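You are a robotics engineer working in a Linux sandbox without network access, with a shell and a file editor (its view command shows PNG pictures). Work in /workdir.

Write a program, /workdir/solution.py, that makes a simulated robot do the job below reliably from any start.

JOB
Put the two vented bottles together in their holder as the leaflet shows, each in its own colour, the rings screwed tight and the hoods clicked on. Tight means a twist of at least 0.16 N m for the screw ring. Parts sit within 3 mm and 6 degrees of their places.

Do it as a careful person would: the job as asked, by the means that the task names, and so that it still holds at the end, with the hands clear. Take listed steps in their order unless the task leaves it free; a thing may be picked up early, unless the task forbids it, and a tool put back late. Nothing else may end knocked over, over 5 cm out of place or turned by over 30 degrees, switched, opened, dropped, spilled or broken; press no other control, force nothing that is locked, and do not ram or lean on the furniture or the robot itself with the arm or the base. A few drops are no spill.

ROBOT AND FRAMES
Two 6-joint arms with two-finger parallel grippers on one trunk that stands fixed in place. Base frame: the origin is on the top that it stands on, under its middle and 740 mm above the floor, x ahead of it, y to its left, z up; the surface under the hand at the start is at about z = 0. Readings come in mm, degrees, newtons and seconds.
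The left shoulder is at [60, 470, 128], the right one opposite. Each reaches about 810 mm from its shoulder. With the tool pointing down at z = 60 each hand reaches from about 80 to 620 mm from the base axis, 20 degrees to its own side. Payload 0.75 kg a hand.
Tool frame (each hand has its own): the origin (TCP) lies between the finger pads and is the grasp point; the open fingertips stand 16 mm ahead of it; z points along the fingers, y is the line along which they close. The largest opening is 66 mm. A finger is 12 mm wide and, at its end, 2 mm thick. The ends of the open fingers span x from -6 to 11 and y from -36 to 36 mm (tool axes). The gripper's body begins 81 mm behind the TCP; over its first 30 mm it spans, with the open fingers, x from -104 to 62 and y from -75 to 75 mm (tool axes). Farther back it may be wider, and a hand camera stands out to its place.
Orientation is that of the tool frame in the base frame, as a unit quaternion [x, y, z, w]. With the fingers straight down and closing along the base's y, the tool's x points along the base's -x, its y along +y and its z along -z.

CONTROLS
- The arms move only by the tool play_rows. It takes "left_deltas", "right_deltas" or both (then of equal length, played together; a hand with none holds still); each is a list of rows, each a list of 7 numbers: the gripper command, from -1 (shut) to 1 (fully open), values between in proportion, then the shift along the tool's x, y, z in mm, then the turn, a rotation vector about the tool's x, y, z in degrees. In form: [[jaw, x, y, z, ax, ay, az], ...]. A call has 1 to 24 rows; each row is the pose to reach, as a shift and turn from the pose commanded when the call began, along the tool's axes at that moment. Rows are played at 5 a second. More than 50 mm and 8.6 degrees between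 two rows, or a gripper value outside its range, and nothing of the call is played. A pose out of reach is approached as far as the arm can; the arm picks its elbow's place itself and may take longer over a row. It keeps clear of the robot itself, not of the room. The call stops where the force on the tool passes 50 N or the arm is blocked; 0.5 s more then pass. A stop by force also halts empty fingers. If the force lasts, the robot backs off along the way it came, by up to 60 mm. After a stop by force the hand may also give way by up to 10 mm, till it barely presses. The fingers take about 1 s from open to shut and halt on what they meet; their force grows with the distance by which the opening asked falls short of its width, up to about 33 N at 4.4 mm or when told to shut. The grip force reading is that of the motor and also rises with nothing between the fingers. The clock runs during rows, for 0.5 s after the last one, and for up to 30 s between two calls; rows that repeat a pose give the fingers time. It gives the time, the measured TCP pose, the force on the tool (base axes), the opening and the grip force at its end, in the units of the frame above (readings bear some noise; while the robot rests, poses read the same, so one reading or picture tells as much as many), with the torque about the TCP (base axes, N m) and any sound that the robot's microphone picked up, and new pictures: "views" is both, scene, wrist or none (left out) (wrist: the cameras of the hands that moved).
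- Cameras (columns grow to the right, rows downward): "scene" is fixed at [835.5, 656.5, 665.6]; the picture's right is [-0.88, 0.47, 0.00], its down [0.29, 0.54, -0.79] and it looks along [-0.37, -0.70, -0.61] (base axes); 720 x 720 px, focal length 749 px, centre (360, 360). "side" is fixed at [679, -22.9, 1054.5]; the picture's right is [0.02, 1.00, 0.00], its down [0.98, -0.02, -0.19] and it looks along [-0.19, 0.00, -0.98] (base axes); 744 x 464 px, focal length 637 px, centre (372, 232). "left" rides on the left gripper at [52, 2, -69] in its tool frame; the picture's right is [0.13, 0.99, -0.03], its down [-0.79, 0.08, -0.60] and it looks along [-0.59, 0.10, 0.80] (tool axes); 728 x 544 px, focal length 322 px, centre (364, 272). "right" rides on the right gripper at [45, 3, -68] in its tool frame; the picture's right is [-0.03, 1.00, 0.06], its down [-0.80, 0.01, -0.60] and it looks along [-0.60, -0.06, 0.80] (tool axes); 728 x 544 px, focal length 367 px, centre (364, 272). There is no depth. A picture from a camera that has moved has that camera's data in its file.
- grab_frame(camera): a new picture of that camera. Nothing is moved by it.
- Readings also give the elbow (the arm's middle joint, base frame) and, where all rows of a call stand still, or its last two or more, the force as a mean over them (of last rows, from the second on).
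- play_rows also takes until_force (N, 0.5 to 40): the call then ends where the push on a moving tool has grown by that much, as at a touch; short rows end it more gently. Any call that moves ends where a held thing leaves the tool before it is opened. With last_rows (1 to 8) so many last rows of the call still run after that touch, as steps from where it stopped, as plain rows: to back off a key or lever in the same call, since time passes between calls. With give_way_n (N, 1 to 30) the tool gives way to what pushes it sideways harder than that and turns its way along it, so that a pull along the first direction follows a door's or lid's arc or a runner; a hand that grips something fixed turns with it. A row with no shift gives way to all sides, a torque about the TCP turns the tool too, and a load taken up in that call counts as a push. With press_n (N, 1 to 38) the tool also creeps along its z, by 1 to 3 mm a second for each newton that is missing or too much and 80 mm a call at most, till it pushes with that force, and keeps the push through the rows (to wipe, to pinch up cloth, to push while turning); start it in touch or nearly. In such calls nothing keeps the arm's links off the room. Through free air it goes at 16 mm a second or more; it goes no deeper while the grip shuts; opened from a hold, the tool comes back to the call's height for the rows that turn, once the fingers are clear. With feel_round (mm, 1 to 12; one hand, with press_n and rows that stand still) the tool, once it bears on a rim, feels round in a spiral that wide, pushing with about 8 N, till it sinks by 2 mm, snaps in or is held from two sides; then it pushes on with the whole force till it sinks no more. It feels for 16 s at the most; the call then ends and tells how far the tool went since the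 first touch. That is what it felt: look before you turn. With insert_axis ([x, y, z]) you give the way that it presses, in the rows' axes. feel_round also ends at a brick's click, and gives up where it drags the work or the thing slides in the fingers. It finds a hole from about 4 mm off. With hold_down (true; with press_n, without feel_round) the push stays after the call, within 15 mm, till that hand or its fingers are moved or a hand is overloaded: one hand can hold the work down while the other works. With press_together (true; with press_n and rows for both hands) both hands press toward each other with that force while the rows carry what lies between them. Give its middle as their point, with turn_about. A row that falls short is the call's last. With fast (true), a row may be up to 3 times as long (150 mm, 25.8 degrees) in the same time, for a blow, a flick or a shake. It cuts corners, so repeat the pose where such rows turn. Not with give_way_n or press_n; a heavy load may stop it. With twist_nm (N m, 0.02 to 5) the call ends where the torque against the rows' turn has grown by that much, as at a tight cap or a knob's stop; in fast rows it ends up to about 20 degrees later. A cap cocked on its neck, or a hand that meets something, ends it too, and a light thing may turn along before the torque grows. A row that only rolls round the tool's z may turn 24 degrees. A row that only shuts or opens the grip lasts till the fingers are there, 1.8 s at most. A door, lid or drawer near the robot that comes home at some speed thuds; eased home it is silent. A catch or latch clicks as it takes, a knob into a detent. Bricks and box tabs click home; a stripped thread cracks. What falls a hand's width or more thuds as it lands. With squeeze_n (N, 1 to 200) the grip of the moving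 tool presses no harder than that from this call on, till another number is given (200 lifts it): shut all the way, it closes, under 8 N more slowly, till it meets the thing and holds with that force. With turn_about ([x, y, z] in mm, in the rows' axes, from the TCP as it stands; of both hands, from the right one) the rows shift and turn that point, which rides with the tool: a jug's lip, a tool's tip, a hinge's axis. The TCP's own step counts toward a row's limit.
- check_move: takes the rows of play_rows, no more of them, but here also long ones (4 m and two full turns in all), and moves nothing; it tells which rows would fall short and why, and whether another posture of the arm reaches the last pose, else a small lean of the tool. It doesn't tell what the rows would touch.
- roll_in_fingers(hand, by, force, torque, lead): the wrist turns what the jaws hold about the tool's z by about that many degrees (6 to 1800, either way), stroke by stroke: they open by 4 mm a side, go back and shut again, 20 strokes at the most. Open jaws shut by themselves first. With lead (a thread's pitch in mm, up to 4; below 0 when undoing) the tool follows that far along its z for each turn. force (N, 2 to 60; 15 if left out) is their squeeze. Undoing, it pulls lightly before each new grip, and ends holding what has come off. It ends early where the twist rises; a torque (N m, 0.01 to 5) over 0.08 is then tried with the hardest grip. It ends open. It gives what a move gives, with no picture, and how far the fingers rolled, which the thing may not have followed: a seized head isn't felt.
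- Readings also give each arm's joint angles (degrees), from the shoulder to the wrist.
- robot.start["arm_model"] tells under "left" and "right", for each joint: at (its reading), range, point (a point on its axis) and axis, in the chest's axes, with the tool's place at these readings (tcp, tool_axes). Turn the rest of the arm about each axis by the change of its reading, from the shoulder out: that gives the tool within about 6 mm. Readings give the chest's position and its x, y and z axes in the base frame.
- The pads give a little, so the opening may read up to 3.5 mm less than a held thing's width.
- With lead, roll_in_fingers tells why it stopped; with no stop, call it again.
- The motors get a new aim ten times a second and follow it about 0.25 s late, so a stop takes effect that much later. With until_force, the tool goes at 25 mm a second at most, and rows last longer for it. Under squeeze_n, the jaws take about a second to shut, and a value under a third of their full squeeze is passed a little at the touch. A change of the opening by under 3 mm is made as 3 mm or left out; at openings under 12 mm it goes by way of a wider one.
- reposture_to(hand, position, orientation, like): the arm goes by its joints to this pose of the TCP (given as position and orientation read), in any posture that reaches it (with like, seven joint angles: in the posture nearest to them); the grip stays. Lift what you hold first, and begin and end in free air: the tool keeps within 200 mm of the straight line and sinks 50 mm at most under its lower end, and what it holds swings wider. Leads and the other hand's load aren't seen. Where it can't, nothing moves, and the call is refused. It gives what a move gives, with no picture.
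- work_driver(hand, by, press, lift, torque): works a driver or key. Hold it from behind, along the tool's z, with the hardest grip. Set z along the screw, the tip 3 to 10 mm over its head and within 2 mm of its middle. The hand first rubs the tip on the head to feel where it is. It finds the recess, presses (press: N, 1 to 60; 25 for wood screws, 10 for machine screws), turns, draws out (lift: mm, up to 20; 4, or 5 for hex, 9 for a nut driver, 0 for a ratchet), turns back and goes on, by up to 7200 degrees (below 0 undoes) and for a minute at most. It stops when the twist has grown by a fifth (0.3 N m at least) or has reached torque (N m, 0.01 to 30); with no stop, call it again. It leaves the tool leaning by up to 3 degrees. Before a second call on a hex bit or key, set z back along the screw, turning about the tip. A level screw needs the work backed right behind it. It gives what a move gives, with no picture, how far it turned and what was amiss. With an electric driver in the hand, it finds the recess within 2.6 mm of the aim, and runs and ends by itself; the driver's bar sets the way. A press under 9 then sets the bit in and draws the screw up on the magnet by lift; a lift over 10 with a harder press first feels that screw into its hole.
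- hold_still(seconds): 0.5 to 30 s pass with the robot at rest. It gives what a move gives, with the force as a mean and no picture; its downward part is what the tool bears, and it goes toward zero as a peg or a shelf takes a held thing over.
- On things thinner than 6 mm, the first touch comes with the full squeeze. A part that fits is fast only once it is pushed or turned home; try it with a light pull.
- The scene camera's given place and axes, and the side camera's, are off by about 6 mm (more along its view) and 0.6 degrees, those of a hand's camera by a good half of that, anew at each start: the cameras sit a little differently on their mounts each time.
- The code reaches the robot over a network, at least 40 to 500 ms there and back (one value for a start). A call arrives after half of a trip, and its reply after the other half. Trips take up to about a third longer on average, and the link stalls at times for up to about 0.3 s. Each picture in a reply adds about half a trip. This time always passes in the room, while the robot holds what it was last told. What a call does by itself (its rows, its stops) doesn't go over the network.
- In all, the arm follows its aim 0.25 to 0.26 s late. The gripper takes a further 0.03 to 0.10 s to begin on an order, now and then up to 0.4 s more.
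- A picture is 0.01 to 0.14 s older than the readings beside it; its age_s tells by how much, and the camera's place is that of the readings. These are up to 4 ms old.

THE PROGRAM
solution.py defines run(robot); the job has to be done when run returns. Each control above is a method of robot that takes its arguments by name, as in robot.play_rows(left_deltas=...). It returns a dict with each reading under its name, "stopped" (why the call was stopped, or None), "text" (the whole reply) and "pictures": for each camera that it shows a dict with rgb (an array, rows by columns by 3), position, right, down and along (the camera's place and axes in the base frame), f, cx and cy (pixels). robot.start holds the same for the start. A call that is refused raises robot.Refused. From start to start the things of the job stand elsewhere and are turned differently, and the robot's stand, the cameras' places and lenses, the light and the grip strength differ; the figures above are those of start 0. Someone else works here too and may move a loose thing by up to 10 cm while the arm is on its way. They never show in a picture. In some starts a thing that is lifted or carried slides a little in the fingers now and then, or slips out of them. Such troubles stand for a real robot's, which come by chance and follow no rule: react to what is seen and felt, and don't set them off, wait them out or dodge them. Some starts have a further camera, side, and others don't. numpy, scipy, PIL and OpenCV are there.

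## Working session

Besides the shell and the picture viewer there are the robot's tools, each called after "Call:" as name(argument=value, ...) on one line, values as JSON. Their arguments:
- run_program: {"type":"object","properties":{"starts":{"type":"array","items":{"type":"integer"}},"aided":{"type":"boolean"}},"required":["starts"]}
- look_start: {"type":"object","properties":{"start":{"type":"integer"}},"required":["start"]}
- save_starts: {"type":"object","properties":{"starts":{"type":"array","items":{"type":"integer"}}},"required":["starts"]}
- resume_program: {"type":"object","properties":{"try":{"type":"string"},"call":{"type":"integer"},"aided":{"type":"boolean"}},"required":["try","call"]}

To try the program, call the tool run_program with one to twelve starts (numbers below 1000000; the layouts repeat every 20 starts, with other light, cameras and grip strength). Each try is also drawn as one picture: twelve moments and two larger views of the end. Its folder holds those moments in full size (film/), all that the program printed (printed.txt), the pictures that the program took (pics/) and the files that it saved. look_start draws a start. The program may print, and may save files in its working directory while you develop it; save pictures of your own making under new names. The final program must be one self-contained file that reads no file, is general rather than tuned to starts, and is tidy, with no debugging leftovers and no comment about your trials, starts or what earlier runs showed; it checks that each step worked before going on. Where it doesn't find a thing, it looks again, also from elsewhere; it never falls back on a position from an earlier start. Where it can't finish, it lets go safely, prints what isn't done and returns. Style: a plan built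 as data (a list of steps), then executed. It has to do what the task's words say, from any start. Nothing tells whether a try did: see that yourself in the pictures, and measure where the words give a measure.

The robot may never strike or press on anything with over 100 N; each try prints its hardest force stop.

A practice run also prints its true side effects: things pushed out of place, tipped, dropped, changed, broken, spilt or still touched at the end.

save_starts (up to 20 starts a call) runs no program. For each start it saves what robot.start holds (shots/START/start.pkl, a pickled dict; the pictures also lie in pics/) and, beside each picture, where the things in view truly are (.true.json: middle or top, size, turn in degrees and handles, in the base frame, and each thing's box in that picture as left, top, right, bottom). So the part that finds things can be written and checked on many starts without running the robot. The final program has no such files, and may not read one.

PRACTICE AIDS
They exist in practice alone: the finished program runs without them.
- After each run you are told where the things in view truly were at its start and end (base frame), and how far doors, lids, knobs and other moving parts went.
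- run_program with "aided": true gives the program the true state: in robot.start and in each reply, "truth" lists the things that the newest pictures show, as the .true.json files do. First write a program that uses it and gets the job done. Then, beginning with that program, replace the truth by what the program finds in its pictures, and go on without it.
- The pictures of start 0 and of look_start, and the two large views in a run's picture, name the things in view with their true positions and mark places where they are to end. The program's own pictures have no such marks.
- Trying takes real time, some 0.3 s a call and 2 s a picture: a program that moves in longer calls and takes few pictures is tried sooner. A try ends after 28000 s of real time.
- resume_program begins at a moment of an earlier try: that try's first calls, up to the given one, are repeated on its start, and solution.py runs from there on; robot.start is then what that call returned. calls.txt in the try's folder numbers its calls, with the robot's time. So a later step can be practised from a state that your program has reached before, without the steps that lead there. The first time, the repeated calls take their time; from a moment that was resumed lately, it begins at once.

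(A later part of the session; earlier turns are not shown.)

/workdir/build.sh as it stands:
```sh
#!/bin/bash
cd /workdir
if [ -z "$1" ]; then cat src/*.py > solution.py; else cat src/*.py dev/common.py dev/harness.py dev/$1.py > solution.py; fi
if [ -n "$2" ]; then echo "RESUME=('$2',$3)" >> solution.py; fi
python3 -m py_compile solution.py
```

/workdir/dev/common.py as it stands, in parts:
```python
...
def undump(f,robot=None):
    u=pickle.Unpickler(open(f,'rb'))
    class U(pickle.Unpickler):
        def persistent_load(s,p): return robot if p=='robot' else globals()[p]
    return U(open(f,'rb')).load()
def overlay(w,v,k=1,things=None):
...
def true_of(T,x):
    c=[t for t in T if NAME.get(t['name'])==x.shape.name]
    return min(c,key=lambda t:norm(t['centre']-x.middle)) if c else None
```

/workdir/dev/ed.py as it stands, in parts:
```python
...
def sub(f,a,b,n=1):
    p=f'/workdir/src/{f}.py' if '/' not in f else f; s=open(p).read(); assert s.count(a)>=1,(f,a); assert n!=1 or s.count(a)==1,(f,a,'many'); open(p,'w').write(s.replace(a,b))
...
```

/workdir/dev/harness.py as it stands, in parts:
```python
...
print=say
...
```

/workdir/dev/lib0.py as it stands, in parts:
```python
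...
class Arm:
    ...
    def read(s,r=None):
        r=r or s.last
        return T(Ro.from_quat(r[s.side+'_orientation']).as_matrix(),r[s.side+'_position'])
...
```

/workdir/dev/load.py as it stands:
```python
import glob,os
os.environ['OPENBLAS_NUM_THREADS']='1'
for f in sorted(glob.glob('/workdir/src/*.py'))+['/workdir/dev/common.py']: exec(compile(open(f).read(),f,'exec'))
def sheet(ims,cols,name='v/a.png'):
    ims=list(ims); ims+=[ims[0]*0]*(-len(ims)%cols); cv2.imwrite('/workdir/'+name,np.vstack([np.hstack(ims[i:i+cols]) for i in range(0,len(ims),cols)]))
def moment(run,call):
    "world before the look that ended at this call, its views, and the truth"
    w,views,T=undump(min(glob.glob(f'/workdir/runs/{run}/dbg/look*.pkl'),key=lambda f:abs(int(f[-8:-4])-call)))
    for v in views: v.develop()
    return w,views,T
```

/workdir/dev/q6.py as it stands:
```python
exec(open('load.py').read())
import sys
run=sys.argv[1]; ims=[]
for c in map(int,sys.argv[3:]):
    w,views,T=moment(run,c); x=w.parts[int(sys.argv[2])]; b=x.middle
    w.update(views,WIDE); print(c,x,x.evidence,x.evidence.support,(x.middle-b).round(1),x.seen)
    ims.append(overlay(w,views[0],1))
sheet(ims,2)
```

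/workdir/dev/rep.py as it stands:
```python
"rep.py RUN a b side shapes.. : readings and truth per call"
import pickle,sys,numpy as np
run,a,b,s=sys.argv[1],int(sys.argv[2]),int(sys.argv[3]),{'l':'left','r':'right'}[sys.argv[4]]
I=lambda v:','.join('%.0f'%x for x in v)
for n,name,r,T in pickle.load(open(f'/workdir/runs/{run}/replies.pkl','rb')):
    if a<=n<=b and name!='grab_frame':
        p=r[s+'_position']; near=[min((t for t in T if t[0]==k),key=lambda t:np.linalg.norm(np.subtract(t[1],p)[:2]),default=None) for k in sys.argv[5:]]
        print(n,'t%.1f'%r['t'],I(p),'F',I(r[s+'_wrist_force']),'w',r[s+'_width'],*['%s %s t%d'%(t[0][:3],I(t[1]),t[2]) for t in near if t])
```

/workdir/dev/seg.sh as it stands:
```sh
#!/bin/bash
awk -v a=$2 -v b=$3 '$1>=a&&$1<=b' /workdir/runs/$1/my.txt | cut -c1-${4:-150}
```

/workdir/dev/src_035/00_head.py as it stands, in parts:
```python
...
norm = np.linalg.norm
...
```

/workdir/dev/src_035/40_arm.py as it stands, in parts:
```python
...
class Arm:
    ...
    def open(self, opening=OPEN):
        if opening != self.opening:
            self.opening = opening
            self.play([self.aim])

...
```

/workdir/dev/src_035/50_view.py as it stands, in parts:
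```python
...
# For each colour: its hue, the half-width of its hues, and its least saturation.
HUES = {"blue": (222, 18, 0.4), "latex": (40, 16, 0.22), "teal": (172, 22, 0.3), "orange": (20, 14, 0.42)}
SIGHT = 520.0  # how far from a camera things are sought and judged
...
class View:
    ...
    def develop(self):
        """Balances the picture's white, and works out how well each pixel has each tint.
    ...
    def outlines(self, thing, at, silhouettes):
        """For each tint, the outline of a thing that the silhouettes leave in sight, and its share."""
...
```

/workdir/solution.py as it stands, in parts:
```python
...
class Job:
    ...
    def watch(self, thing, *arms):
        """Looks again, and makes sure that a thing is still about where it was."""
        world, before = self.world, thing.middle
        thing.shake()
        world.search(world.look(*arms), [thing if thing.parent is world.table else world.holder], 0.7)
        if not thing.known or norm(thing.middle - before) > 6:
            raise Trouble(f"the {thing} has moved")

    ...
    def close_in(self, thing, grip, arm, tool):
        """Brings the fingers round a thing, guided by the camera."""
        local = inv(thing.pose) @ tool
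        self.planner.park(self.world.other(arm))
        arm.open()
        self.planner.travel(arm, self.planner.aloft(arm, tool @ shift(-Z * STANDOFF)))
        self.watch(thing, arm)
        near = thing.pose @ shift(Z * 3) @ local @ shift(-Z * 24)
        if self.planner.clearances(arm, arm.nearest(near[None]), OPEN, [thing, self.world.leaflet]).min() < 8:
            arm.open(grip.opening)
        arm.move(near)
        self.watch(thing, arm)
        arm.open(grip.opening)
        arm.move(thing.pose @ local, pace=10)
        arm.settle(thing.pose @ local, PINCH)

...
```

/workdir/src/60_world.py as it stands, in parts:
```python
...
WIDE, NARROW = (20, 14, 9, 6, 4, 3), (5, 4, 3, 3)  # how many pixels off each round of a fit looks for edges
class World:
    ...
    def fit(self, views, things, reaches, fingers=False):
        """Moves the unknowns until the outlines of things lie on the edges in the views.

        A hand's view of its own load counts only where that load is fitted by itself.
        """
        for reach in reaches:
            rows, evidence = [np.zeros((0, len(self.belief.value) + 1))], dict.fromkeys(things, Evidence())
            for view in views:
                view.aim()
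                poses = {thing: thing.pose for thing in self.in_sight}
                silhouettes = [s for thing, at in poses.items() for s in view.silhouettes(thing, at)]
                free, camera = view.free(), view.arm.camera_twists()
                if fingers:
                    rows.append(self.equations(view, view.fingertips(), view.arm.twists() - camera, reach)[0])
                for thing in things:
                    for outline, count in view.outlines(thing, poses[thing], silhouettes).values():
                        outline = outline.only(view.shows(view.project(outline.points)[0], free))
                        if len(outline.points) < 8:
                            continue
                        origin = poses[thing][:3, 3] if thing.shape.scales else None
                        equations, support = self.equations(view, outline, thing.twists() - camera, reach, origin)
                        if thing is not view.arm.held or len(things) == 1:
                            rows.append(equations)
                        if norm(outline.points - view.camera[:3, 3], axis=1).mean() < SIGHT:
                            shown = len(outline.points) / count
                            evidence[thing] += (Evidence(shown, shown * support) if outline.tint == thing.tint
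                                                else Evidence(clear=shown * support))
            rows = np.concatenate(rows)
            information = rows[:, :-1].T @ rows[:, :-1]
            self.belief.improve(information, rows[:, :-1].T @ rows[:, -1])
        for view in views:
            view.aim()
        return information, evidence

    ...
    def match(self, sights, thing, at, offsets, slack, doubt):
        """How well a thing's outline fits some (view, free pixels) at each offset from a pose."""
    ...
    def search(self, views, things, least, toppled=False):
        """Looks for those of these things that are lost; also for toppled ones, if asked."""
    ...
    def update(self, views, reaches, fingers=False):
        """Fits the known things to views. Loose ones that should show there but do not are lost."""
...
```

View /workdir/v/a.png

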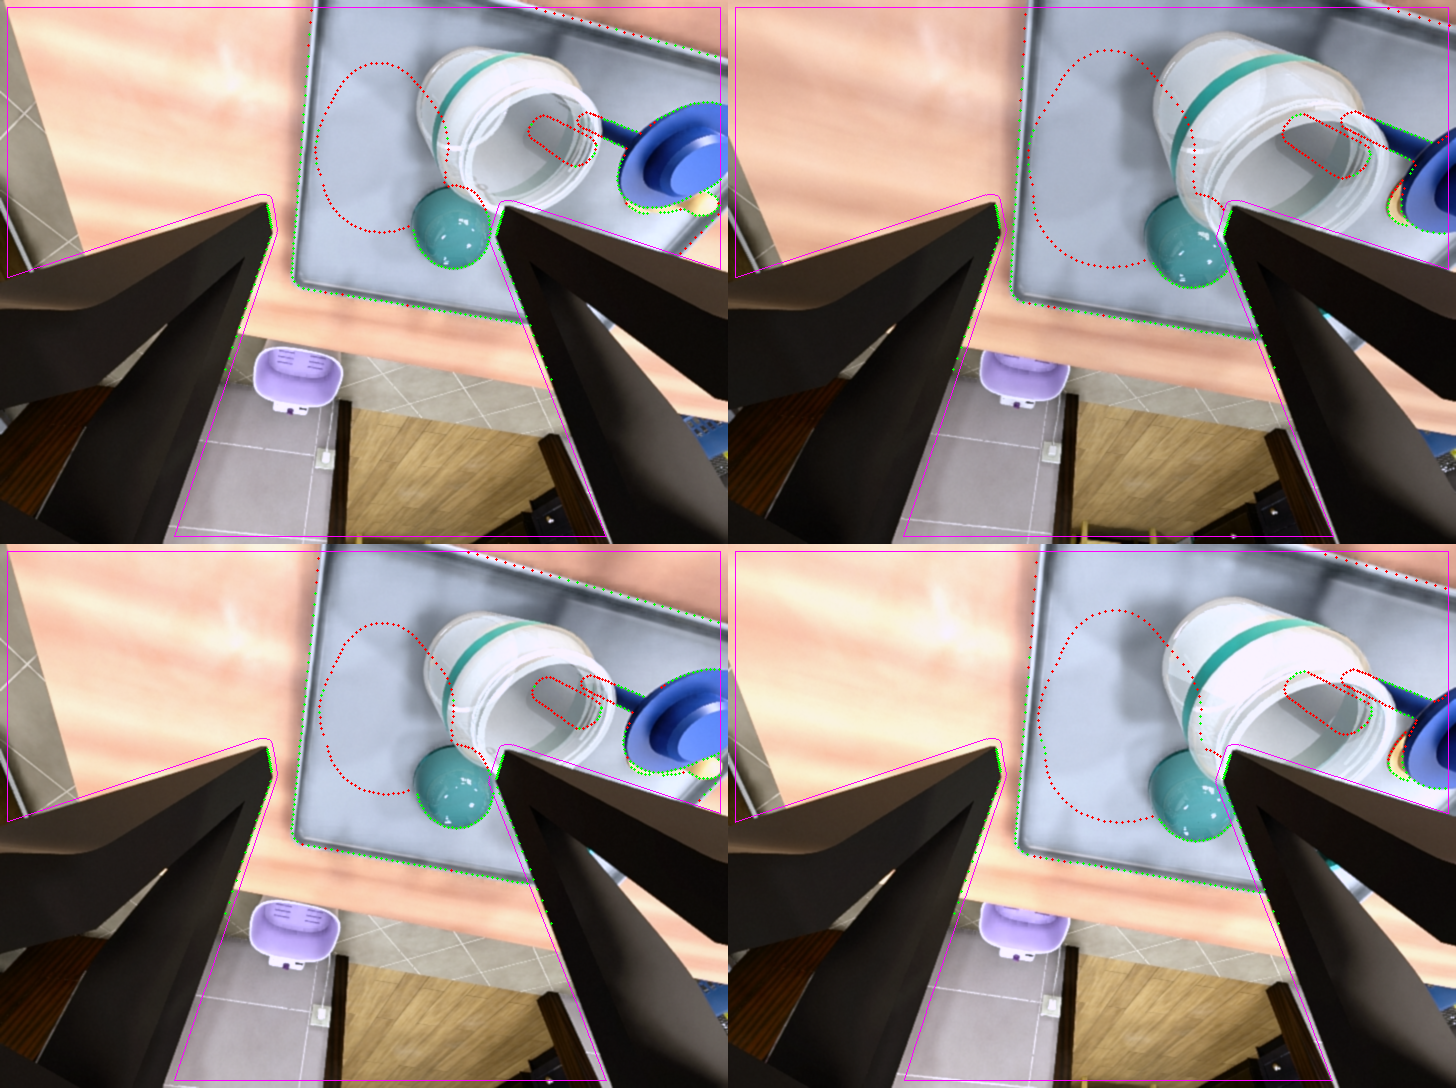

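```bash
cd /workdir/dev && cat > q7.py <<'E'
exec(open('load.py').read())
import sys,re
out=[]
for d in sorted(sum((glob.glob(f'/workdir/runs/{r}_start*') for r in sys.argv[1:]),[])):
    L=open(d+'/my.txt').read().split('\n'); run=os.path.basename(d); row=[]
    for i,l in enumerate(L):
        m=re.match(r'(\d+) == fit the (\w+) bottle',l)
        if m and int(m.group(1))<200:
            looks=[]
            for k in L[i+1:]:
                if 'shut' in k or '==' in k: break
                if '  look' in k: looks.append(int(k.split()[0]))
            for c in looks[-2:]:
                w,views,T=moment(run,c); x=w.parts[0 if m.group(2)=='right' else 5]
                w.update(views,WIDE); e=x.evidence; row.append('%.1f/%.2f/%.2f'%(e.shown,e.support,e.clear))
    print(run[4:],*row)
E
python3 q7.py 038 034 033
```

```text
start100 0.0/0.00/0.76 1.0/1.00/0.71 1.0/1.00/0.53 1.0/1.00/0.65
start101 0.0/0.00/0.69 1.0/1.00/0.60 0.0/0.00/0.88 0.0/0.00/0.79
start102 1.0/1.00/0.68 1.0/0.99/0.68 1.0/1.00/0.57 1.0/0.99/0.40
start103 1.0/0.99/0.57 1.0/0.99/0.68 0.9/1.00/0.24 0.8/1.00/0.43
start104 1.0/1.00/0.72 1.0/1.00/0.68 1.0/0.99/0.63 1.0/1.00/0.63
start105 1.0/1.00/0.69 1.0/0.98/0.71 1.0/0.00/0.10 1.0/1.00/0.60 1.0/1.00/0.64
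start106 0.0/0.00/0.78 1.0/1.00/0.77 0.0/0.00/0.71 1.0/1.00/0.62
start107 1.0/1.00/0.65 1.0/1.00/0.61 1.0/1.00/0.59 1.0/1.00/0.60
start108 1.0/1.00/0.55 1.0/1.00/0.68 1.0/1.00/0.54 1.0/1.00/0.51
start109 1.0/0.97/0.61 1.0/0.95/0.57 1.0/1.00/0.27 1.0/1.00/0.38
start105 1.0/1.00/0.69 1.0/0.99/0.72 1.0/1.00/0.62 1.0/1.00/0.69
start110 1.0/0.99/0.59 1.0/0.98/0.59 0.9/1.00/0.44 0.9/1.00/0.63
start112 1.0/1.00/0.64 1.0/1.00/0.65 1.0/1.00/0.54 1.0/1.00/0.72
start113 1.0/0.97/0.59 1.0/0.94/0.54 1.0/0.97/0.33 1.0/1.00/0.31
start114 1.0/1.00/0.69 1.0/0.95/0.62 1.0/1.00/0.75 1.0/1.00/0.65
start115 1.0/0.96/0.63 1.0/0.97/0.60 1.0/1.00/0.37 1.0/0.96/0.29
start116 1.0/0.96/0.66 1.0/0.94/0.56 1.0/1.00/0.22 1.0/0.98/0.32
start117 1.0/0.97/0.51 1.0/0.97/0.54 1.0/0.99/0.43 1.0/0.98/0.53
start118 0.0/0.00/0.83 1.0/1.00/0.74 0.0/0.00/0.57 1.0/1.00/0.62
start119 1.0/0.97/0.61 1.0/0.93/0.39 1.0/0.99/0.41 1.0/0.99/0.47
start1000 0.0/0.00/0.69 1.0/1.00/0.63 1.0/1.00/0.54 1.0/1.00/0.63
start1002 1.0/1.00/0.74 1.0/0.97/0.59 1.0/1.00/0.63 1.0/0.98/0.56
start1007 1.0/1.00/0.63 1.0/1.00/0.69 0.0/0.00/0.60 1.0/1.00/0.60
start1009 1.0/0.94/0.76 1.0/0.95/0.75 1.0/0.97/0.55 1.0/1.00/0.56
start1012 1.0/0.00/0.08 1.0/1.00/0.74 1.0/1.00/0.77 1.0/1.00/0.63 1.0/1.00/0.78
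start1014 1.0/1.00/0.61 1.0/1.00/0.61 1.0/1.00/0.69 1.0/1.00/0.67
start1018 1.0/1.00/0.69 1.0/0.99/0.66 1.0/1.00/0.55 1.0/1.00/0.59
start1020 0.0/0.00/0.08 0.0/0.00/0.11 0.0/0.00/0.06 0.0/0.00/0.10 0.0/0.00/0.07 1.0/0.00/0.09 0.0/0.00/0.65 0.0/0.00/0.69 1.0/1.00/0.56 1.0/1.00/0.64
start127 1.0/0.97/0.65 1.0/0.96/0.57 0.0/0.00/0.68 1.0/1.00/0.69
start36 1.0/0.95/0.59 1.0/0.95/0.52 1.0/0.97/0.31 1.0/0.94/0.41
```

```bash
cd /workdir/dev && cat ed.py && cat > q8.py <<'E'
exec(open('load.py').read())
import sys
w,views,T=moment('038_start127',535)
w.update(views,WIDE)
for x in w.things:
    if x.evidence.shown>0 : print(x,x.evidence)
ims=[overlay(w,v,.75) for v in views]
w,views,T=moment('038_start127',525)
w.update(views,WIDE)
ims+=[overlay(w,v,.75) for v in views]
sheet(ims,3)
E
python3 q8.py
```

```text
import re
def sub(f,a,b,n=1):
    p=f'/workdir/src/{f}.py' if '/' not in f else f; s=open(p).read(); assert s.count(a)>=1,(f,a); assert n!=1 or s.count(a)==1,(f,a,'many'); open(p,'w').write(s.replace(a,b))
def func(f,name,new):
    "replace a whole def (method or function) by new text"
    p=f'/workdir/src/{f}.py' if '/' not in f else f; s=open(p).read(); ms=list(re.finditer(r'^( *)def %s\(.*?(?=\n\n+(?: {0,4}(?:def |class |@|# ---)|[A-Z_]+.* = )|\n*\Z)'%name,s,re.S|re.M)); assert len(ms)==1,(f,name,len(ms)); m=ms[0]
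    open(p,'w').write(s[:m.start()]+new.strip('\n')+s[m.end():] if new.strip() else s[:m.start()].rstrip('\n')+s[m.end():])
tray Evidence(shown=0.165, found=np.float64(0.06730169187649475), clear=0.0)
holder Evidence(shown=2.033791079020177, found=np.float64(2.030379892503777), clear=np.float64(0.4320564023236618))
leaflet Evidence(shown=1.3246416887406904, found=np.float64(1.1425479779695251), clear=0.0)
teal bottle Evidence(shown=3.0, found=np.float64(0.746547996399986), clear=0.0)
teal ring Evidence(shown=0.5602448453608248, found=np.float64(0.43328779988614563), clear=0.0)
teal hood Evidence(shown=1.1660664265706282, found=np.float64(0.5982559986112295), clear=0.0)
orange bottle Evidence(shown=2.466666666666667, found=np.float64(2.043944245222247), clear=0.0)
orange ring Evidence(shown=2.4128440366972477, found=np.float64(1.8525362258175762), clear=0.0)
```

View /workdir/v/a.png

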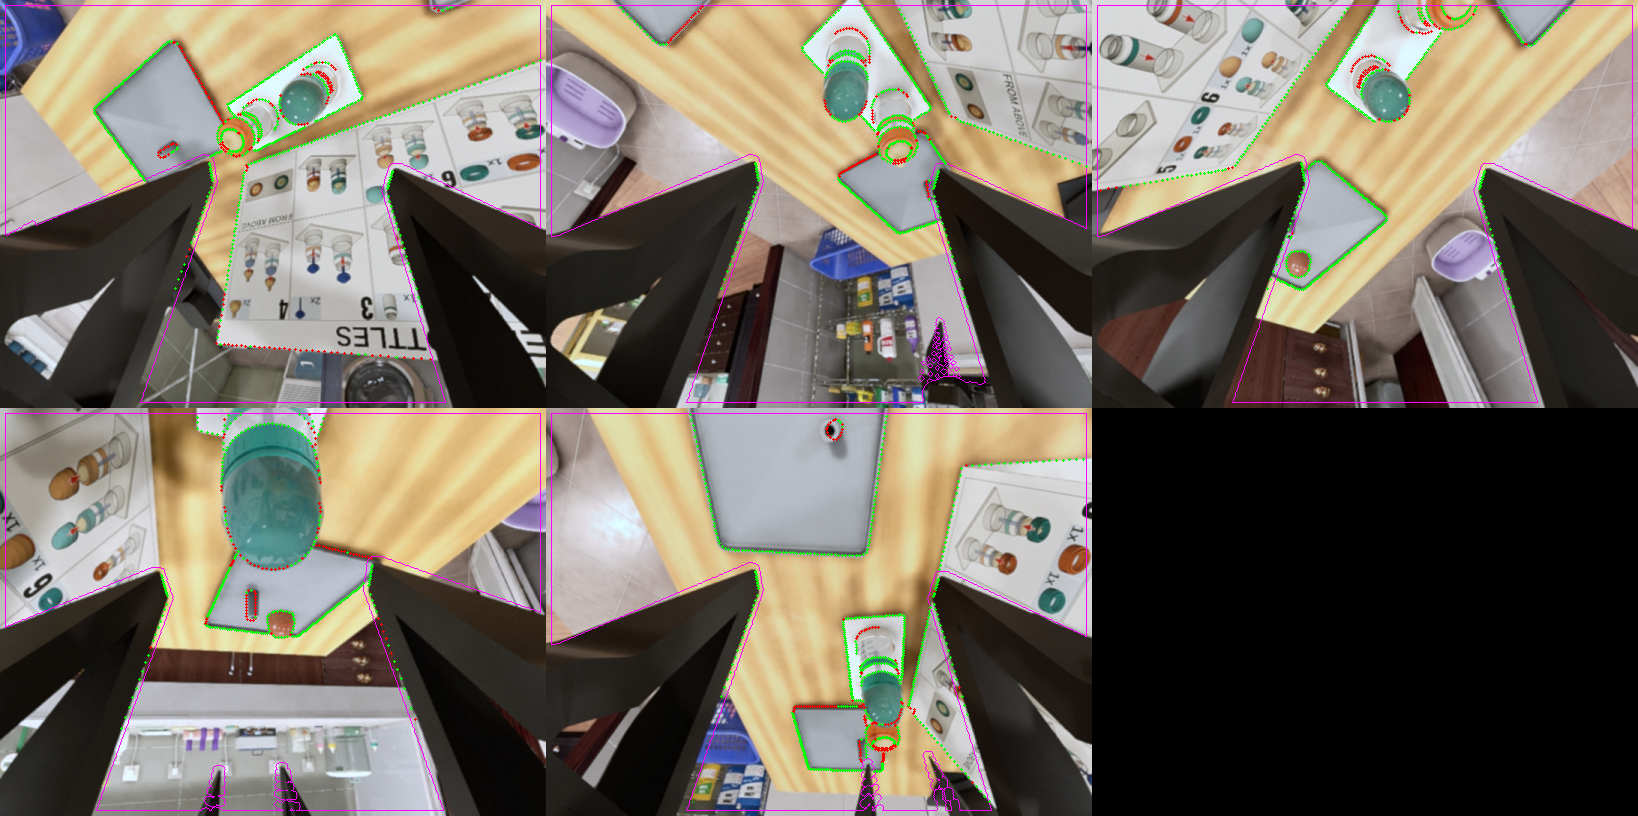

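```bash
cd /workdir/dev && python3 - <<'E'
from ed import *
sub('60_world','''                    for outline, count in view.outlines(thing, poses[thing], silhouettes).values():
''','''                    outlines = view.outlines(thing, poses[thing], silhouettes)
                    telling = thing.tint if outlines.get(thing.tint, (None, 0))[1] >= 8 else "clear"
                    for outline, count in outlines.values():
''')
sub('60_world','''if outline.tint == thing.tint
                                                else''','''if outline.tint == telling
                                                else''')
sub('60_world','''        A hand's view of its own load counts only where that load is fitted by itself.
''','''        A hand's view of its own load counts only where that load is fitted by itself.
        Where a bottle's band faces away, its clear body tells whether it is there.
''')
E
python3 q6.py 038_start1020 0 70 72 77 79; cat supp.py
```

```text
70 teal bottle Evidence(shown=0.8735632183908046, found=np.float64(0.07776943122001684), clear=0.0) 0.08902553310712454 [-0.0  0.1 -0.1] False
72 teal bottle Evidence(shown=0.8444444444444444, found=np.float64(0.11486764037909974), clear=0.0) 0.13602746886998654 [-0.0 -0.2 -0.1] False
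77 teal bottle Evidence(shown=0.8522727272727273, found=np.float64(0.06460544696139467), clear=0.0) 0.07580372443470308 [0.1 0.0 0.0] False
79 teal bottle Evidence(shown=0.8461538461538461, found=np.float64(0.10814889838645063), clear=0.0) 0.1278123344567144 [ 0.1 -0.5 -0.0] False
"supp.py RUNDIR.. : support of each tint in the survey's last views (p15/median per single view)"
from load import *
import collections
for run in sys.argv[1:]:
    fs=[f for f in sorted(glob.glob(f'/workdir/runs/{run}/dbg/look*.pkl')) if os.path.getsize(f)>18e6]
    w,views,T=undump(fs[-1]); 
    if os.environ.get('GAIN'):
        for v in views: v.raw=(v.raw*float(os.environ['GAIN'])).clip(0,255).astype(np.uint8)
    for v in views: v.develop()
    w.fit(views,w.in_sight,(4,3),True); D=collections.defaultdict(list)
    for v in views:
        val=w.belief.value.copy(); ev=w.fit([v],w.in_sight,(3,))[1]; w.belief.value=val
        for t,e in ev.items():
            if e.shown>.45: D[str(t).replace('bottle','bo').replace('teal ','t').replace('orange ','o').replace('latex ','').replace('blue ','')[:4]].append(e.support)
    print(run[4:].ljust(8),'clip %s'%['%.0f'%(100*np.mean([(v.raw.max(2)>245).mean() for v in views if v.arm.side==s])) for s in('left','right')],' '.join('%s %2.0f/%2.0f'%(k,*np.percentile(D[k],(15,50))*100) for k in sorted(D)))
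```

```bash
cd /workdir/dev && cat > q9.py <<'E'
"support and error of teal/orange parts against HUES settings"
from load import *
import collections
tint=sys.argv[1]; sets=eval(sys.argv[2])
for run in sys.argv[3:]:
    fs=sorted(glob.glob(f'/workdir/runs/{run}/dbg/look*.pkl'))[8:]
    D=collections.defaultdict(list); E=collections.defaultdict(list)
    for f in fs[::7]+fs[-4:-3]:
        for k,s in enumerate(sets):
            HUES[tint]=s
            w,views,T=undump(f)
            if len(views)>3: continue
            for v in views: v.develop()
            w.update(views,WIDE)
            th=true_of(T,w.holder)
            for x in w.parts:
                if x.tint==tint and x.evidence.shown>.45:
                    D[x.shape.name,k].append(x.evidence.support)
                    t=true_of(T,x)
                    if t and th and w.holder.evidence.shown>.3 and x.parent is not w.table: E[k].append(norm(x.middle-t['centre']-(w.holder.middle-th['centre'])))
    print(run[9:].ljust(5),' | '.join(' '.join('%s %2.0f/%2.0f'%(n[0],*np.percentile(D[n,k] or [0],(10,50))*100) for n in('bottle','ring','hood'))+' e%.1f/%.1f'%(np.mean(E[k]),np.max(E[k])) for k in range(len(sets))),flush=True)
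E
(python3 q9.py teal '[(172,22,.3),(172,22,.24),(168,24,.19)]' 038_start127 038_start1012 038_start1018 038_start1000 038_start36 > /tmp/a.txt 2>&1 &
python3 q9.py teal '[(172,22,.3),(172,22,.24),(168,24,.19)]' 038_start1002 038_start1020 038_start1014 038_start1007 038_start1009 > /tmp/b.txt 2>&1; wait); cat /tmp/a.txt /tmp/b.txt
```

```text
127   b 74/87 r 76/89 h 55/70 e2.4/4.9 | b 86/90 r 80/92 h 71/84 e2.4/4.5 | b 89/94 r 80/94 h 75/89 e2.4/4.5
1012  b 76/89 r 85/92 h 62/86 e2.1/3.3 | b 89/91 r 87/93 h 71/89 e2.1/3.1 | b 91/93 r 87/93 h 76/90 e2.1/3.1
1018  b 76/90 r 67/92 h 75/81 e1.9/3.1 | b 90/91 r 68/93 h 76/80 e1.9/3.1 | b 88/92 r 68/93 h 73/79 e1.9/3.1
1000  b 65/89 r 71/80 h 74/83 e1.1/1.7 | b 84/93 r 72/82 h 78/85 e1.0/1.7 | b 80/94 r 72/82 h 82/86 e1.0/1.7
36    b 82/89 r 76/92 h 68/88 e2.9/4.2 | b 85/91 r 76/92 h 74/89 e2.9/4.1 | b 89/92 r 76/92 h 75/90 e2.9/4.1
1002  b 66/89 r 69/93 h 71/83 e1.3/2.2 | b 84/91 r 72/93 h 78/85 e1.3/2.2 | b 85/93 r 74/93 h 77/87 e1.3/2.1
1020  b 73/89 r 84/90 h 61/67 e2.5/4.5 | b 80/91 r 86/90 h 65/71 e2.4/4.4 | b 81/92 r 86/89 h 69/72 e2.4/4.3
1014  b 91/93 r 77/85 h 87/91 e1.8/2.6 | b 93/95 r 78/86 h 89/93 e1.8/2.7 | b 93/95 r 77/85 h 92/94 e1.8/2.7
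1007  b 91/93 r 80/94 h 76/85 e2.1/3.2 | b 92/94 r 80/94 h 79/87 e2.1/3.2 | b 93/94 r 80/94 h 79/89 e2.1/3.2
1009  b 79/91 r 78/90 h 65/76 e2.2/3.3 | b 85/94 r 80/92 h 71/82 e2.1/3.3 | b 86/95 r 80/92 h 75/88 e2.0/3.3
```

```bash
cd /workdir/dev && python3 - <<'E'
from ed import *
sub('50_view','"teal": (172, 22, 0.3)','"teal": (170, 23, 0.22)')
E
cat disc.py; cat cal2.py
(python3 q9.py orange '[(20,14,.42),(19,13,.36)]' 038_start127 038_start1012 038_start1018 038_start1000 038_start36 > /tmp/a.txt 2>&1 &
python3 q9.py orange '[(20,14,.42),(19,13,.36)]' 038_start1002 038_start1020 038_start1014 038_start1007 038_start1009 > /tmp/b.txt 2>&1; wait); cat /tmp/a.txt /tmp/b.txt
```

```text
"disc.py RUNDIR.. : redo the survey offline (GAIN= to brighten)"
from load import *
for run in sys.argv[1:]:
    fs=[f for f in sorted(glob.glob(f'/workdir/runs/{run}/dbg/look*.pkl')) if os.path.getsize(f)>18e6]
    w,views,T=undump(fs[-1]); g=float(os.environ.get('GAIN',1)); t0=time.time()
    w.belief.value[:]=0; w.belief.mean[:]=0
    for t in w.things: t.seen=False; t.parent=None
    for a in w.arms: a.white[:]=1; w.belief.forget(a.block,Arm.SPREAD)
    w.belief.forget(w.table.block,Table.SPREAD); w.belief.forget(w.scale_block,w.SCALE_SPREAD)
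    for v in views: v.raw=(v.raw*g).clip(0,255).astype(np.uint8); w.belief.forget(v.arm.wobble,Arm.WOBBLE); v.develop(); v.aim()
    M={}; old=World.trial
    def trial(s,vs,x,at):
        r=old(s,vs,x,at); p=apply(vs[0].camera@r[1],x.shape.middle*x.scale); t=min((t for t in T if NAME.get(t['name'])==x.shape.name),key=lambda t:norm(t['centre']-p))
        k=(x.shape.name[:3]+'lr'[t['centre'][1]<0]) if norm(t['centre']-p)<25 else 'false '+x.shape.name[:3]; M[k]=max(M.get(k,0),r[0]); return r
    w.calibrate(views[:14]); World.trial=trial; w.discover(views); World.trial=old
    print(run[4:],'%.0fs'%(time.time()-t0),'MISSING',[str(t) for t in w.things if not t.seen],'OFF',[str(t) for t in w.in_sight if norm(t.middle-true_of(T,t)['centre'])>20],w.leaflet.seen and w.read_leaflet(views),' '.join('%s %.2f'%(k,m) for k,m in M.items() if (m>.4 if 'false' in k else m<.75)),flush=True)
"cal2.py RUNDIR.. : redo calibrate from scratch offline; print holder trials (merit shown clear views) and the result"
from load import *
def fresh(run):
    w,views,T=undump(sorted(glob.glob(f'/workdir/runs/{run}/dbg/look*.pkl'))[0])
    w.belief.value[:]=0; w.belief.mean[:]=0; w.random=np.random.default_rng(int(os.environ.get('SEED',0)))
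    for t in w.things: t.seen=False; t.parent=None
    for a in w.arms: a.white[:]=1; w.belief.forget(a.block,Arm.SPREAD)
    w.belief.forget(w.table.block,Table.SPREAD); w.belief.forget(w.scale_block,w.SCALE_SPREAD)
    for v in views: w.belief.forget(v.arm.wobble,Arm.WOBBLE); v.develop(); v.aim()
    return w,views,T
if __name__=='__main__':
  for run in sys.argv[1:]:
    w,views,T=fresh(run); k=int(os.environ.get("FIRST",0)); views=views[k:]+views[:k]; t0=time.time(); M=[]; old,oldfit=World.trial,World.fit; E=[None]
    def fit(s,vs,ts,*a,**k):
        r=oldfit(s,vs,ts,*a,**k); E[0]=r[1]; return r
    def trial(s,vs,x,at):
        r=old(s,vs,x,at); p=apply(vs[0].camera@r[1],x.shape.middle*x.scale); t=min((t for t in T if NAME.get(t['name'])==x.shape.name),key=lambda t:norm(t['centre']-p)); e=E[0][x]
        bad=norm((t['centre']-p)[:2])>60
        if (x is s.holder and r[0]>.7) or (bad and r[0]>.56 and s.possible(x,vs[0].camera@r[1])):
            m='%s%s %.2f/%.2f/%.2f@%s'%('FALSE ' if bad else '',x.shape.name[0],r[0],e.shown,e.clear,views.index(vs[0]) if len(vs)==1 else 'all')
            if not M or M[-1][:3]+M[-1][-3:]!=m[:3]+m[-3:]: M.append(m)
        return r
    World.trial,World.fit=trial,fit; w.calibrate(views); World.trial,World.fit=old,oldfit
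    ev=w.fit(views,w.in_sight,(3,))[1]
    print(run[:3]+run[9:],'%.0fs'%(time.time()-t0),'|'.join(M),'->',' '.join('%s%.2f(%.0f)'%(t.shape.name[0],ev[t].support,norm((t.middle-true_of(T,t)['centre'])[:2])) if t.seen else 'MISSING' for t in w.things[:4]),flush=True)
127   b 90/95 r 53/81 h 58/69 e2.2/2.9 | b 91/97 r 53/80 h 66/81 e2.2/2.9
1012  b 85/96 r 61/87 h 80/88 e2.1/2.7 | b 89/97 r 64/91 h 82/90 e2.0/2.7
1018  b 84/93 r 72/92 h 62/80 e1.9/2.8 | b 85/94 r 72/92 h 71/87 e1.8/2.8
1000  b 89/95 r 79/97 h 74/77 e1.7/4.7 | b 89/96 r 79/97 h 78/85 e1.7/4.7
36    b 70/89 r 71/86 h 66/80 e2.4/3.4 | b 67/89 r 72/89 h 75/86 e2.4/3.4
1002  b 83/92 r 73/80 h 73/96 e1.7/2.8 | b 89/94 r 75/82 h 82/95 e1.7/2.8
1020  b 88/91 r 73/87 h 81/83 e2.7/5.1 | b 89/92 r 73/91 h 84/88 e2.7/5.1
1014  b 76/93 r 68/87 h 64/87 e2.1/3.6 | b 85/95 r 70/89 h 63/86 e2.0/3.6
1007  b 65/95 r 67/85 h 65/84 e1.8/2.6 | b 68/96 r 70/84 h 71/86 e1.8/2.6
1009  b 79/91 r 70/81 h 65/79 e2.1/3.5 | b 79/92 r 71/83 h 67/82 e2.1/3.5
```

```bash
cd /workdir/dev && sed -i 's/views\[:14\]/views[:16]/' disc.py && (python3 disc.py 038_start127 038_start1012 038_start1018 038_start1000 038_start36 > /tmp/a.txt 2>&1 &
python3 disc.py 038_start1002 038_start1020 038_start1014 038_start1007 038_start1009 > /tmp/b.txt 2>&1; wait); cat /tmp/a.txt /tmp/b.txt | cut -c1-200
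```

```text
start127 79s MISSING [] OFF [] ['orange', 'teal'] false rin 0.48 hool 0.72
start1012 84s MISSING [] OFF [] ['orange', 'teal'] false hoo 0.47 false rin 0.49
start1018 82s MISSING [] OFF [] ['orange', 'teal'] false rin 0.48 hool 0.75
start1000 52s MISSING [] OFF [] ['orange', 'teal'] false rin 0.56
start36 48s MISSING [] OFF [] ['orange', 'teal'] hool 0.73 false rin 0.44
start1002 86s MISSING [] OFF [] ['orange', 'teal'] false hoo 0.44 false rin 0.52
start1020 56s MISSING [] OFF [] ['orange', 'teal'] false rin 0.52
start1014 79s MISSING [] OFF [] ['orange', 'teal'] false hoo 0.42 false rin 0.44
start1007 80s MISSING [] OFF [] ['orange', 'teal'] false rin 0.50
start1009 49s MISSING [] OFF [] ['orange', 'teal'] false rin 0.45
```

```bash
cd /workdir && python3 dev/rep.py 038_start1020 115 140 r bottle | cut -c1-200; dev/seg.sh 038_start1007 150 215 170 | grep -v 'trial'
```

```text
115 t262.1 393,-55,118 F 8,11,2 w 50.8 bot 390,-55,91 t0
118 t264.4 393,-55,118 F -4,-5,-2 w 50.8 bot 390,-55,91 t0
119 t265.4 396,-54,118 F 0,1,-1 w 50.8 bot 393,-54,91 t1
120 t266.3 396,-54,118 F 5,5,-0 w 50.8 bot 393,-53,91 t1
121 t267.3 394,-55,118 F -1,-2,-2 w 50.8 bot 391,-55,91 t1
122 t269.1 397,-52,108 F -2,-3,3 w 50.8 bot 394,-52,81 t1
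123 t271.3 398,-52,108 F -6,-8,20 w 50.8 bot 395,-52,81 t1
124 t273.9 400,-50,107 F -5,-7,21 w 50.8 bot 397,-50,81 t0
127 t276.1 394,-53,116 F 8,9,2 w 50.8 bot 390,-53,90 t0
130 t278.2 395,-53,116 F -0,1,-1 w 50.8 bot 392,-54,90 t0
131 t279.2 395,-53,116 F 0,-0,-1 w 50.8 bot 392,-54,90 t0
132 t280.2 395,-54,115 F 7,7,1 w 50.8 bot 392,-54,89 t0
133 t281.8 395,-53,103 F -3,-5,1 w 50.8 bot 392,-54,77 t1
134 t283.7 397,-51,85 F 2,3,5 w 50.8 bot 393,-52,59 t2
137 t285.6 397,-51,85 F 5,5,1 w 50.8 bot 393,-52,59 t1
138 t286.6 397,-51,85 F 4,4,0 w 65.8 bot 393,-53,58 t0
139 t289.2 397,-51,152 F -8,-10,-3 w 65.8 bot 393,-53,58 t0
151   look r ven 1.6/0.93 [-6.6,-0.4,1.7 t1/1] bot 1.0/0.99 [-7.0,0.8,2.1 t1/0] bot 1.5/0.95 [-7.4,0.6,2.2 t0/0]
152   settle 1 0.5,1.6,-3.7 -> 0.3,0.1,-0.6,-0.3,-0.2
155   look r ven 0.6/0.90 [-6.4,0.0,2.2 t1/1] bot 1.0/0.99 [-6.8,0.4,2.2 t1/0] hol 1.4/0.95 [-7.3,0.4,4.0 t0/0]
155   settle 0 0.3,-0.2,-0.8 -> 0.3,-0.2,-0.8,0.4,-0.2
158   look r ven 0.6/0.80 [-6.7,0.2,2.1 t1/1] bot 1.0/0.99 [-6.9,0.2,2.2 t0/0] hol 1.5/0.97 [-7.3,0.2,4.0 t0/0]
158   fits blue vent 1.0,-0.4,-0.7 t0.5 0.6/0.80
162   look r ven 0.9/0.99 [-6.5,0.2,3.0 t2/0] bot 1.0/0.95 [-7.3,0.4,2.2 t0/0] lea 0.2/0.94 [-7.3,0.1,3.6 t0/0]
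164   look r ven 0.9/0.99 [-6.4,0.3,2.9 t2/0] bot 1.0/0.95 [-7.3,0.3,2.2 t0/0] lea 0.2/0.94 [-7.3,0.1,3.6 t0/0]
164   fits blue vent 0.5,-0.5,0.1 t1.7 0.9/0.99
164 == fit the left vent t=348 wall=773
168   look l ven 1.0/0.99 [-7.0,1.6,3.0 t180/180] tra 0.5/0.76 [-7.8,2.1,3.8 t0/0] tea 0.9/0.92 [-7.4,1.8,3.9 t0/0]
170   look l ven 1.0/0.99 [-6.3,0.8,3.2 t180/180] tra 0.3/0.75 [-7.9,2.1,3.9 t0/0] tea 0.4/0.93 [-7.4,1.9,4.1 t0/0]
172   settle 0 -0.2,0.5,-0.2 -> -0.2,0.5,-0.2,0.3,0.0
173   shut l 6.0 lean 40 [-21 -66 112 -35  68 -40]
179 == fit the left vent t=390 wall=820
184   look l tra 0.6/0.73 [-7.8,2.0,3.9 t0/0] hoo 1.0/0.83 [-8.6,2.1,3.5 t1/0] rin 0.5/0.94 [-7.6,1.7,3.0 t0/0]
187   look l hoo 1.0/0.92 [-8.6,2.0,3.5 t1/0] tra 0.9/0.91 [-7.8,2.0,3.9 t0/0] rin 1.0/0.95 [-7.6,1.7,3.0 t0/0]
190   look l hoo 1.0/0.88 [-8.6,2.1,3.5 t1/0] tra 0.8/0.93 [-7.8,2.0,3.8 t0/0] rin 0.6/0.96 [-7.6,1.7,3.0 t0/0]
192   look l tra 0.5/0.77 [-7.8,2.0,3.8 t0/0] ven 0.8/0.93 [-7.5,1.2,5.0 t76/76] hoo 0.9/0.87 [-8.5,2.0,3.4 t1/0]
194   look l tra 0.4/0.61 [-7.7,2.0,3.8 t0/0] ven 0.8/0.89 [-7.2,1.5,5.1 t75/76] hoo 0.7/0.87 [-8.5,2.1,3.4 t1/0]
196   settle 0 0.3,-0.1,0.4 -> 0.3,-0.1,0.4,0.0,-0.0
197   shut l 0.0 lean 16 [-40 -57  89  10  69  42]
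197 Trouble: the fingers missed the blue vent
200 == fit the left vent t=441 wall=866
203   look l tra 0.5/0.84 [-7.7,2.0,3.8 t0/0] LOST ven 0.9/0.09 [-11.2,-10.5,5.0 t75/77] hoo 0.9/0.85 [-8.5,2.1,3.4 t1/0]
203 Trouble: the blue vent has moved
205 == fit the left vent t=449 wall=875
208   look l tra 0.5/0.87 [-7.8,2.0,3.8 t0/0] hoo 1.0/0.86 [-8.5,2.1,3.3 t1/0] rin 0.4/0.93 [-7.6,1.8,2.8 t0/0]
211   look l hoo 1.0/0.95 [-8.5,2.0,3.3 t1/0] tra 0.9/0.95 [-7.8,2.0,3.7 t0/0] rin 1.0/0.96 [-7.6,1.7,2.8 t0/0]
214   look l hoo 1.0/0.89 [-8.5,2.0,3.3 t1/0] tra 0.8/0.92 [-7.8,2.0,3.7 t0/0] rin 0.5/0.96 [-7.6,1.7,2.8 t0/0]
```

```bash
cd /workdir && cat > dev/q10.py <<'E'
import glob,re,collections
D=collections.defaultdict(list)
for d in sorted(sum((glob.glob(f'/workdir/runs/{r}_start*') for r in ('026','031','033','034','038')),[])):
    try: L=open(d+'/my.txt').read().split('\n')
    except: continue
    k=None; looks=[]
    for l in L:
        m=re.match(r'\d+ == (fit the \w+ (\w+)|bring|slide)',l)
        if m: k=(m.group(2) or 'hol')[:3]; looks=[]
        elif '==' in l: k=None
        elif '  look' in l: looks.append(l)
        elif '  shut' in l and k:
            s=[float((re.search(k+r' ([\d.]+)/',x) or [0,0])[1]) for x in looks[-2:]]
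            D[k].append((s[0],s[-1],d[14:17]+'_'+d[23:],l.split()[0])); k=None
for k,v in D.items(): print(k,len(v),'first blind',sum(a<=.45 for a,b,*_ in v),'second blind',sum(b<=.45 for a,b,*_ in v),[x for x in v if max(x[:2])<=.5][:8])
E
python3 dev/q10.py
```

```text
hol 103 first blind 34 second blind 4 [(0.5, 0.4, '026_79', '198'), (0.5, 0.4, '031_91', '61'), (0.0, 0.0, '038_127', '633')]
bot 99 first blind 18 second blind 4 [(0.0, 0.0, '026_78', '70'), (0.0, 0.0, '033_101', '112'), (0.0, 0.0, '038_1020', '85'), (0.0, 0.0, '038_1020', '103')]
ven 106 first blind 0 second blind 0 []
tea 99 first blind 0 second blind 0 []
rin 117 first blind 0 second blind 0 []
hoo 94 first blind 0 second blind 0 []
```

```bash
cd /workdir/dev && cat > q11.py <<'E'
from load import *
import re
for d in sorted(sum((glob.glob(f'/workdir/runs/{r}_start*') for r in sys.argv[1:]),[])):
    L=open(d+'/my.txt').read().split('\n'); run=os.path.basename(d); row=[]
    for i,l in enumerate(L):
        m=re.match(r'(\d+) == (bring|slide|screw|click)',l)
        if m:
            looks=[]
            for k in L[i+1:]:
                if 'shut' in k or '==' in k or 'settle' in k: break
                if '  look' in k: looks.append(int(k.split()[0]))
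            r=[]
            for c in looks[-2:]:
                w,views,T=moment(run,c); w.update(views,NARROW); r.append('%.2f'%w.holder.evidence.shown)
            row.append(m.group(2)[:2]+' '+'/'.join(r))
    print(run[9:],*row)
E
python3 q11.py 038 034
```

```text
105 br 0.92/0.87 br 0.78/0.69 br 0.93/0.89 sc 0.42/0.36 sc 0.50/0.41 cl 0.47/0.43 cl 0.55/0.47 sl 1.00/0.76
110 br 0.90/0.85 sc 0.40/0.40 sc 0.32/0.30 cl 0.57/0.51 cl 0.43/0.39 cl 0.42/0.40 sl 1.00/1.00
112 br 0.82/0.76 sc 0.34/0.36 sc 0.22/0.21 cl 0.47/0.45 cl 0.24/0.19 sl 0.74/0.86
113 br 0.68/0.53 br 0.62/0.53 sc 0.30/0.29 sc 0.36/0.34 cl 0.47/0.46 cl 0.36/0.32 cl 0.44/0.40 sl 0.74/0.69
114 br 0.76 br 0.72/0.70 br 0.64/0.59 br 0.64/0.60 sc 0.33/0.33 sc 0.34/0.30 cl 0.36/0.33 cl 0.34/0.29 sl 0.84/0.70
115 br 0.81/0.77 br 0.84/0.66 sc 0.34/0.35 sc 0.38/0.35 cl 0.44/0.44 cl 0.68/0.62 sl 1.00/1.00
116 br 0.97/0.96 sc 0.24/0.23 sc 0.47/0.40 cl 0.24/0.23 cl 0.62/0.52 sl 1.00/1.00
117 br 0.87/0.80 sc 0.55/0.52 sc 0.31/0.30 cl 0.58/0.49 cl 0.50/0.44 sl 0.96/0.92
118 br 0.83/0.80 sc 0.33/0.31 sc 0.34/0.33 cl 0.28/0.26 cl 0.61/0.54 sl 0.83/0.77
119 br 0.84/0.74 sc 0.54/0.49 sc 0.30/0.30 cl 0.72/0.68 cl 0.39/0.33 sl 1.00/1.00
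1000 br 0.97/0.81 sc 0.39/0.36 sc 0.30/0.30 cl 0.36/0.33 cl 0.52/0.48
1002 br 0.91/0.85 sc 0.38/0.35 sc 0.35/0.35 cl 0.54/0.50 cl 0.57/0.51 sl 1.00/1.00
1007 br 0.90/0.85 sc 0.45/0.42 sc 0.34/0.33 cl 0.68/0.62 cl 0.61/0.55 sl 1.00/1.00
1009 br 0.85/0.77 sc 0.44/0.38 sc 0.44/0.42 cl 0.46/0.40 cl 0.56/0.50 sl 1.00/0.94
1012 br 0.95/0.90 sc 0.53/0.52 sc 0.27/0.26 cl 0.47/0.44 cl 0.43/0.39 sl 0.88/0.82
1014 br 0.74/0.66 br 0.68/0.61 sc 0.32/0.32 sc 0.37/0.35 cl 0.35/0.31 cl 0.34/0.27 sl 0.90/0.90
1018 br 0.87/0.92 sc 0.35/0.33 sc 0.46/0.45 cl 0.32/0.31 cl 0.60/0.59 sl 1.00/1.00
1020 br 0.83/0.71 sc 0.36/0.35 sc 0.30/0.28 cl 0.38/0.32 cl 0.41/0.35
127 br 0.80/0.78 sc 0.37/0.36 sc 0.27/0.26 cl 0.57/0.54 cl 0.36/0.32 sl 1.00/1.00
36 br 0.85/0.80 sc 0.42/0.38 sc 0.30/0.27 cl 0.40/0.37 cl 0.51/0.44 sl 1.00/1.00
```

```bash
cd /workdir/dev && python3 - <<'E'
from ed import *
sub('80_job','''        self.watch(thing, arm)
        near = ''','''        self.watch(thing, *([arm] if thing.parent is self.world.table else self.world.arms))
        near = ''')
E
cd .. && ./build.sh && rm -rf dev/src_039 && cp -r src dev/src_039 && python3 -m pyflakes solution.py 2>/dev/null; grep -n "open(\|truth\|pickle" solution.py | grep -v "arm.open\|def open"
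```

```text
(no output)
```

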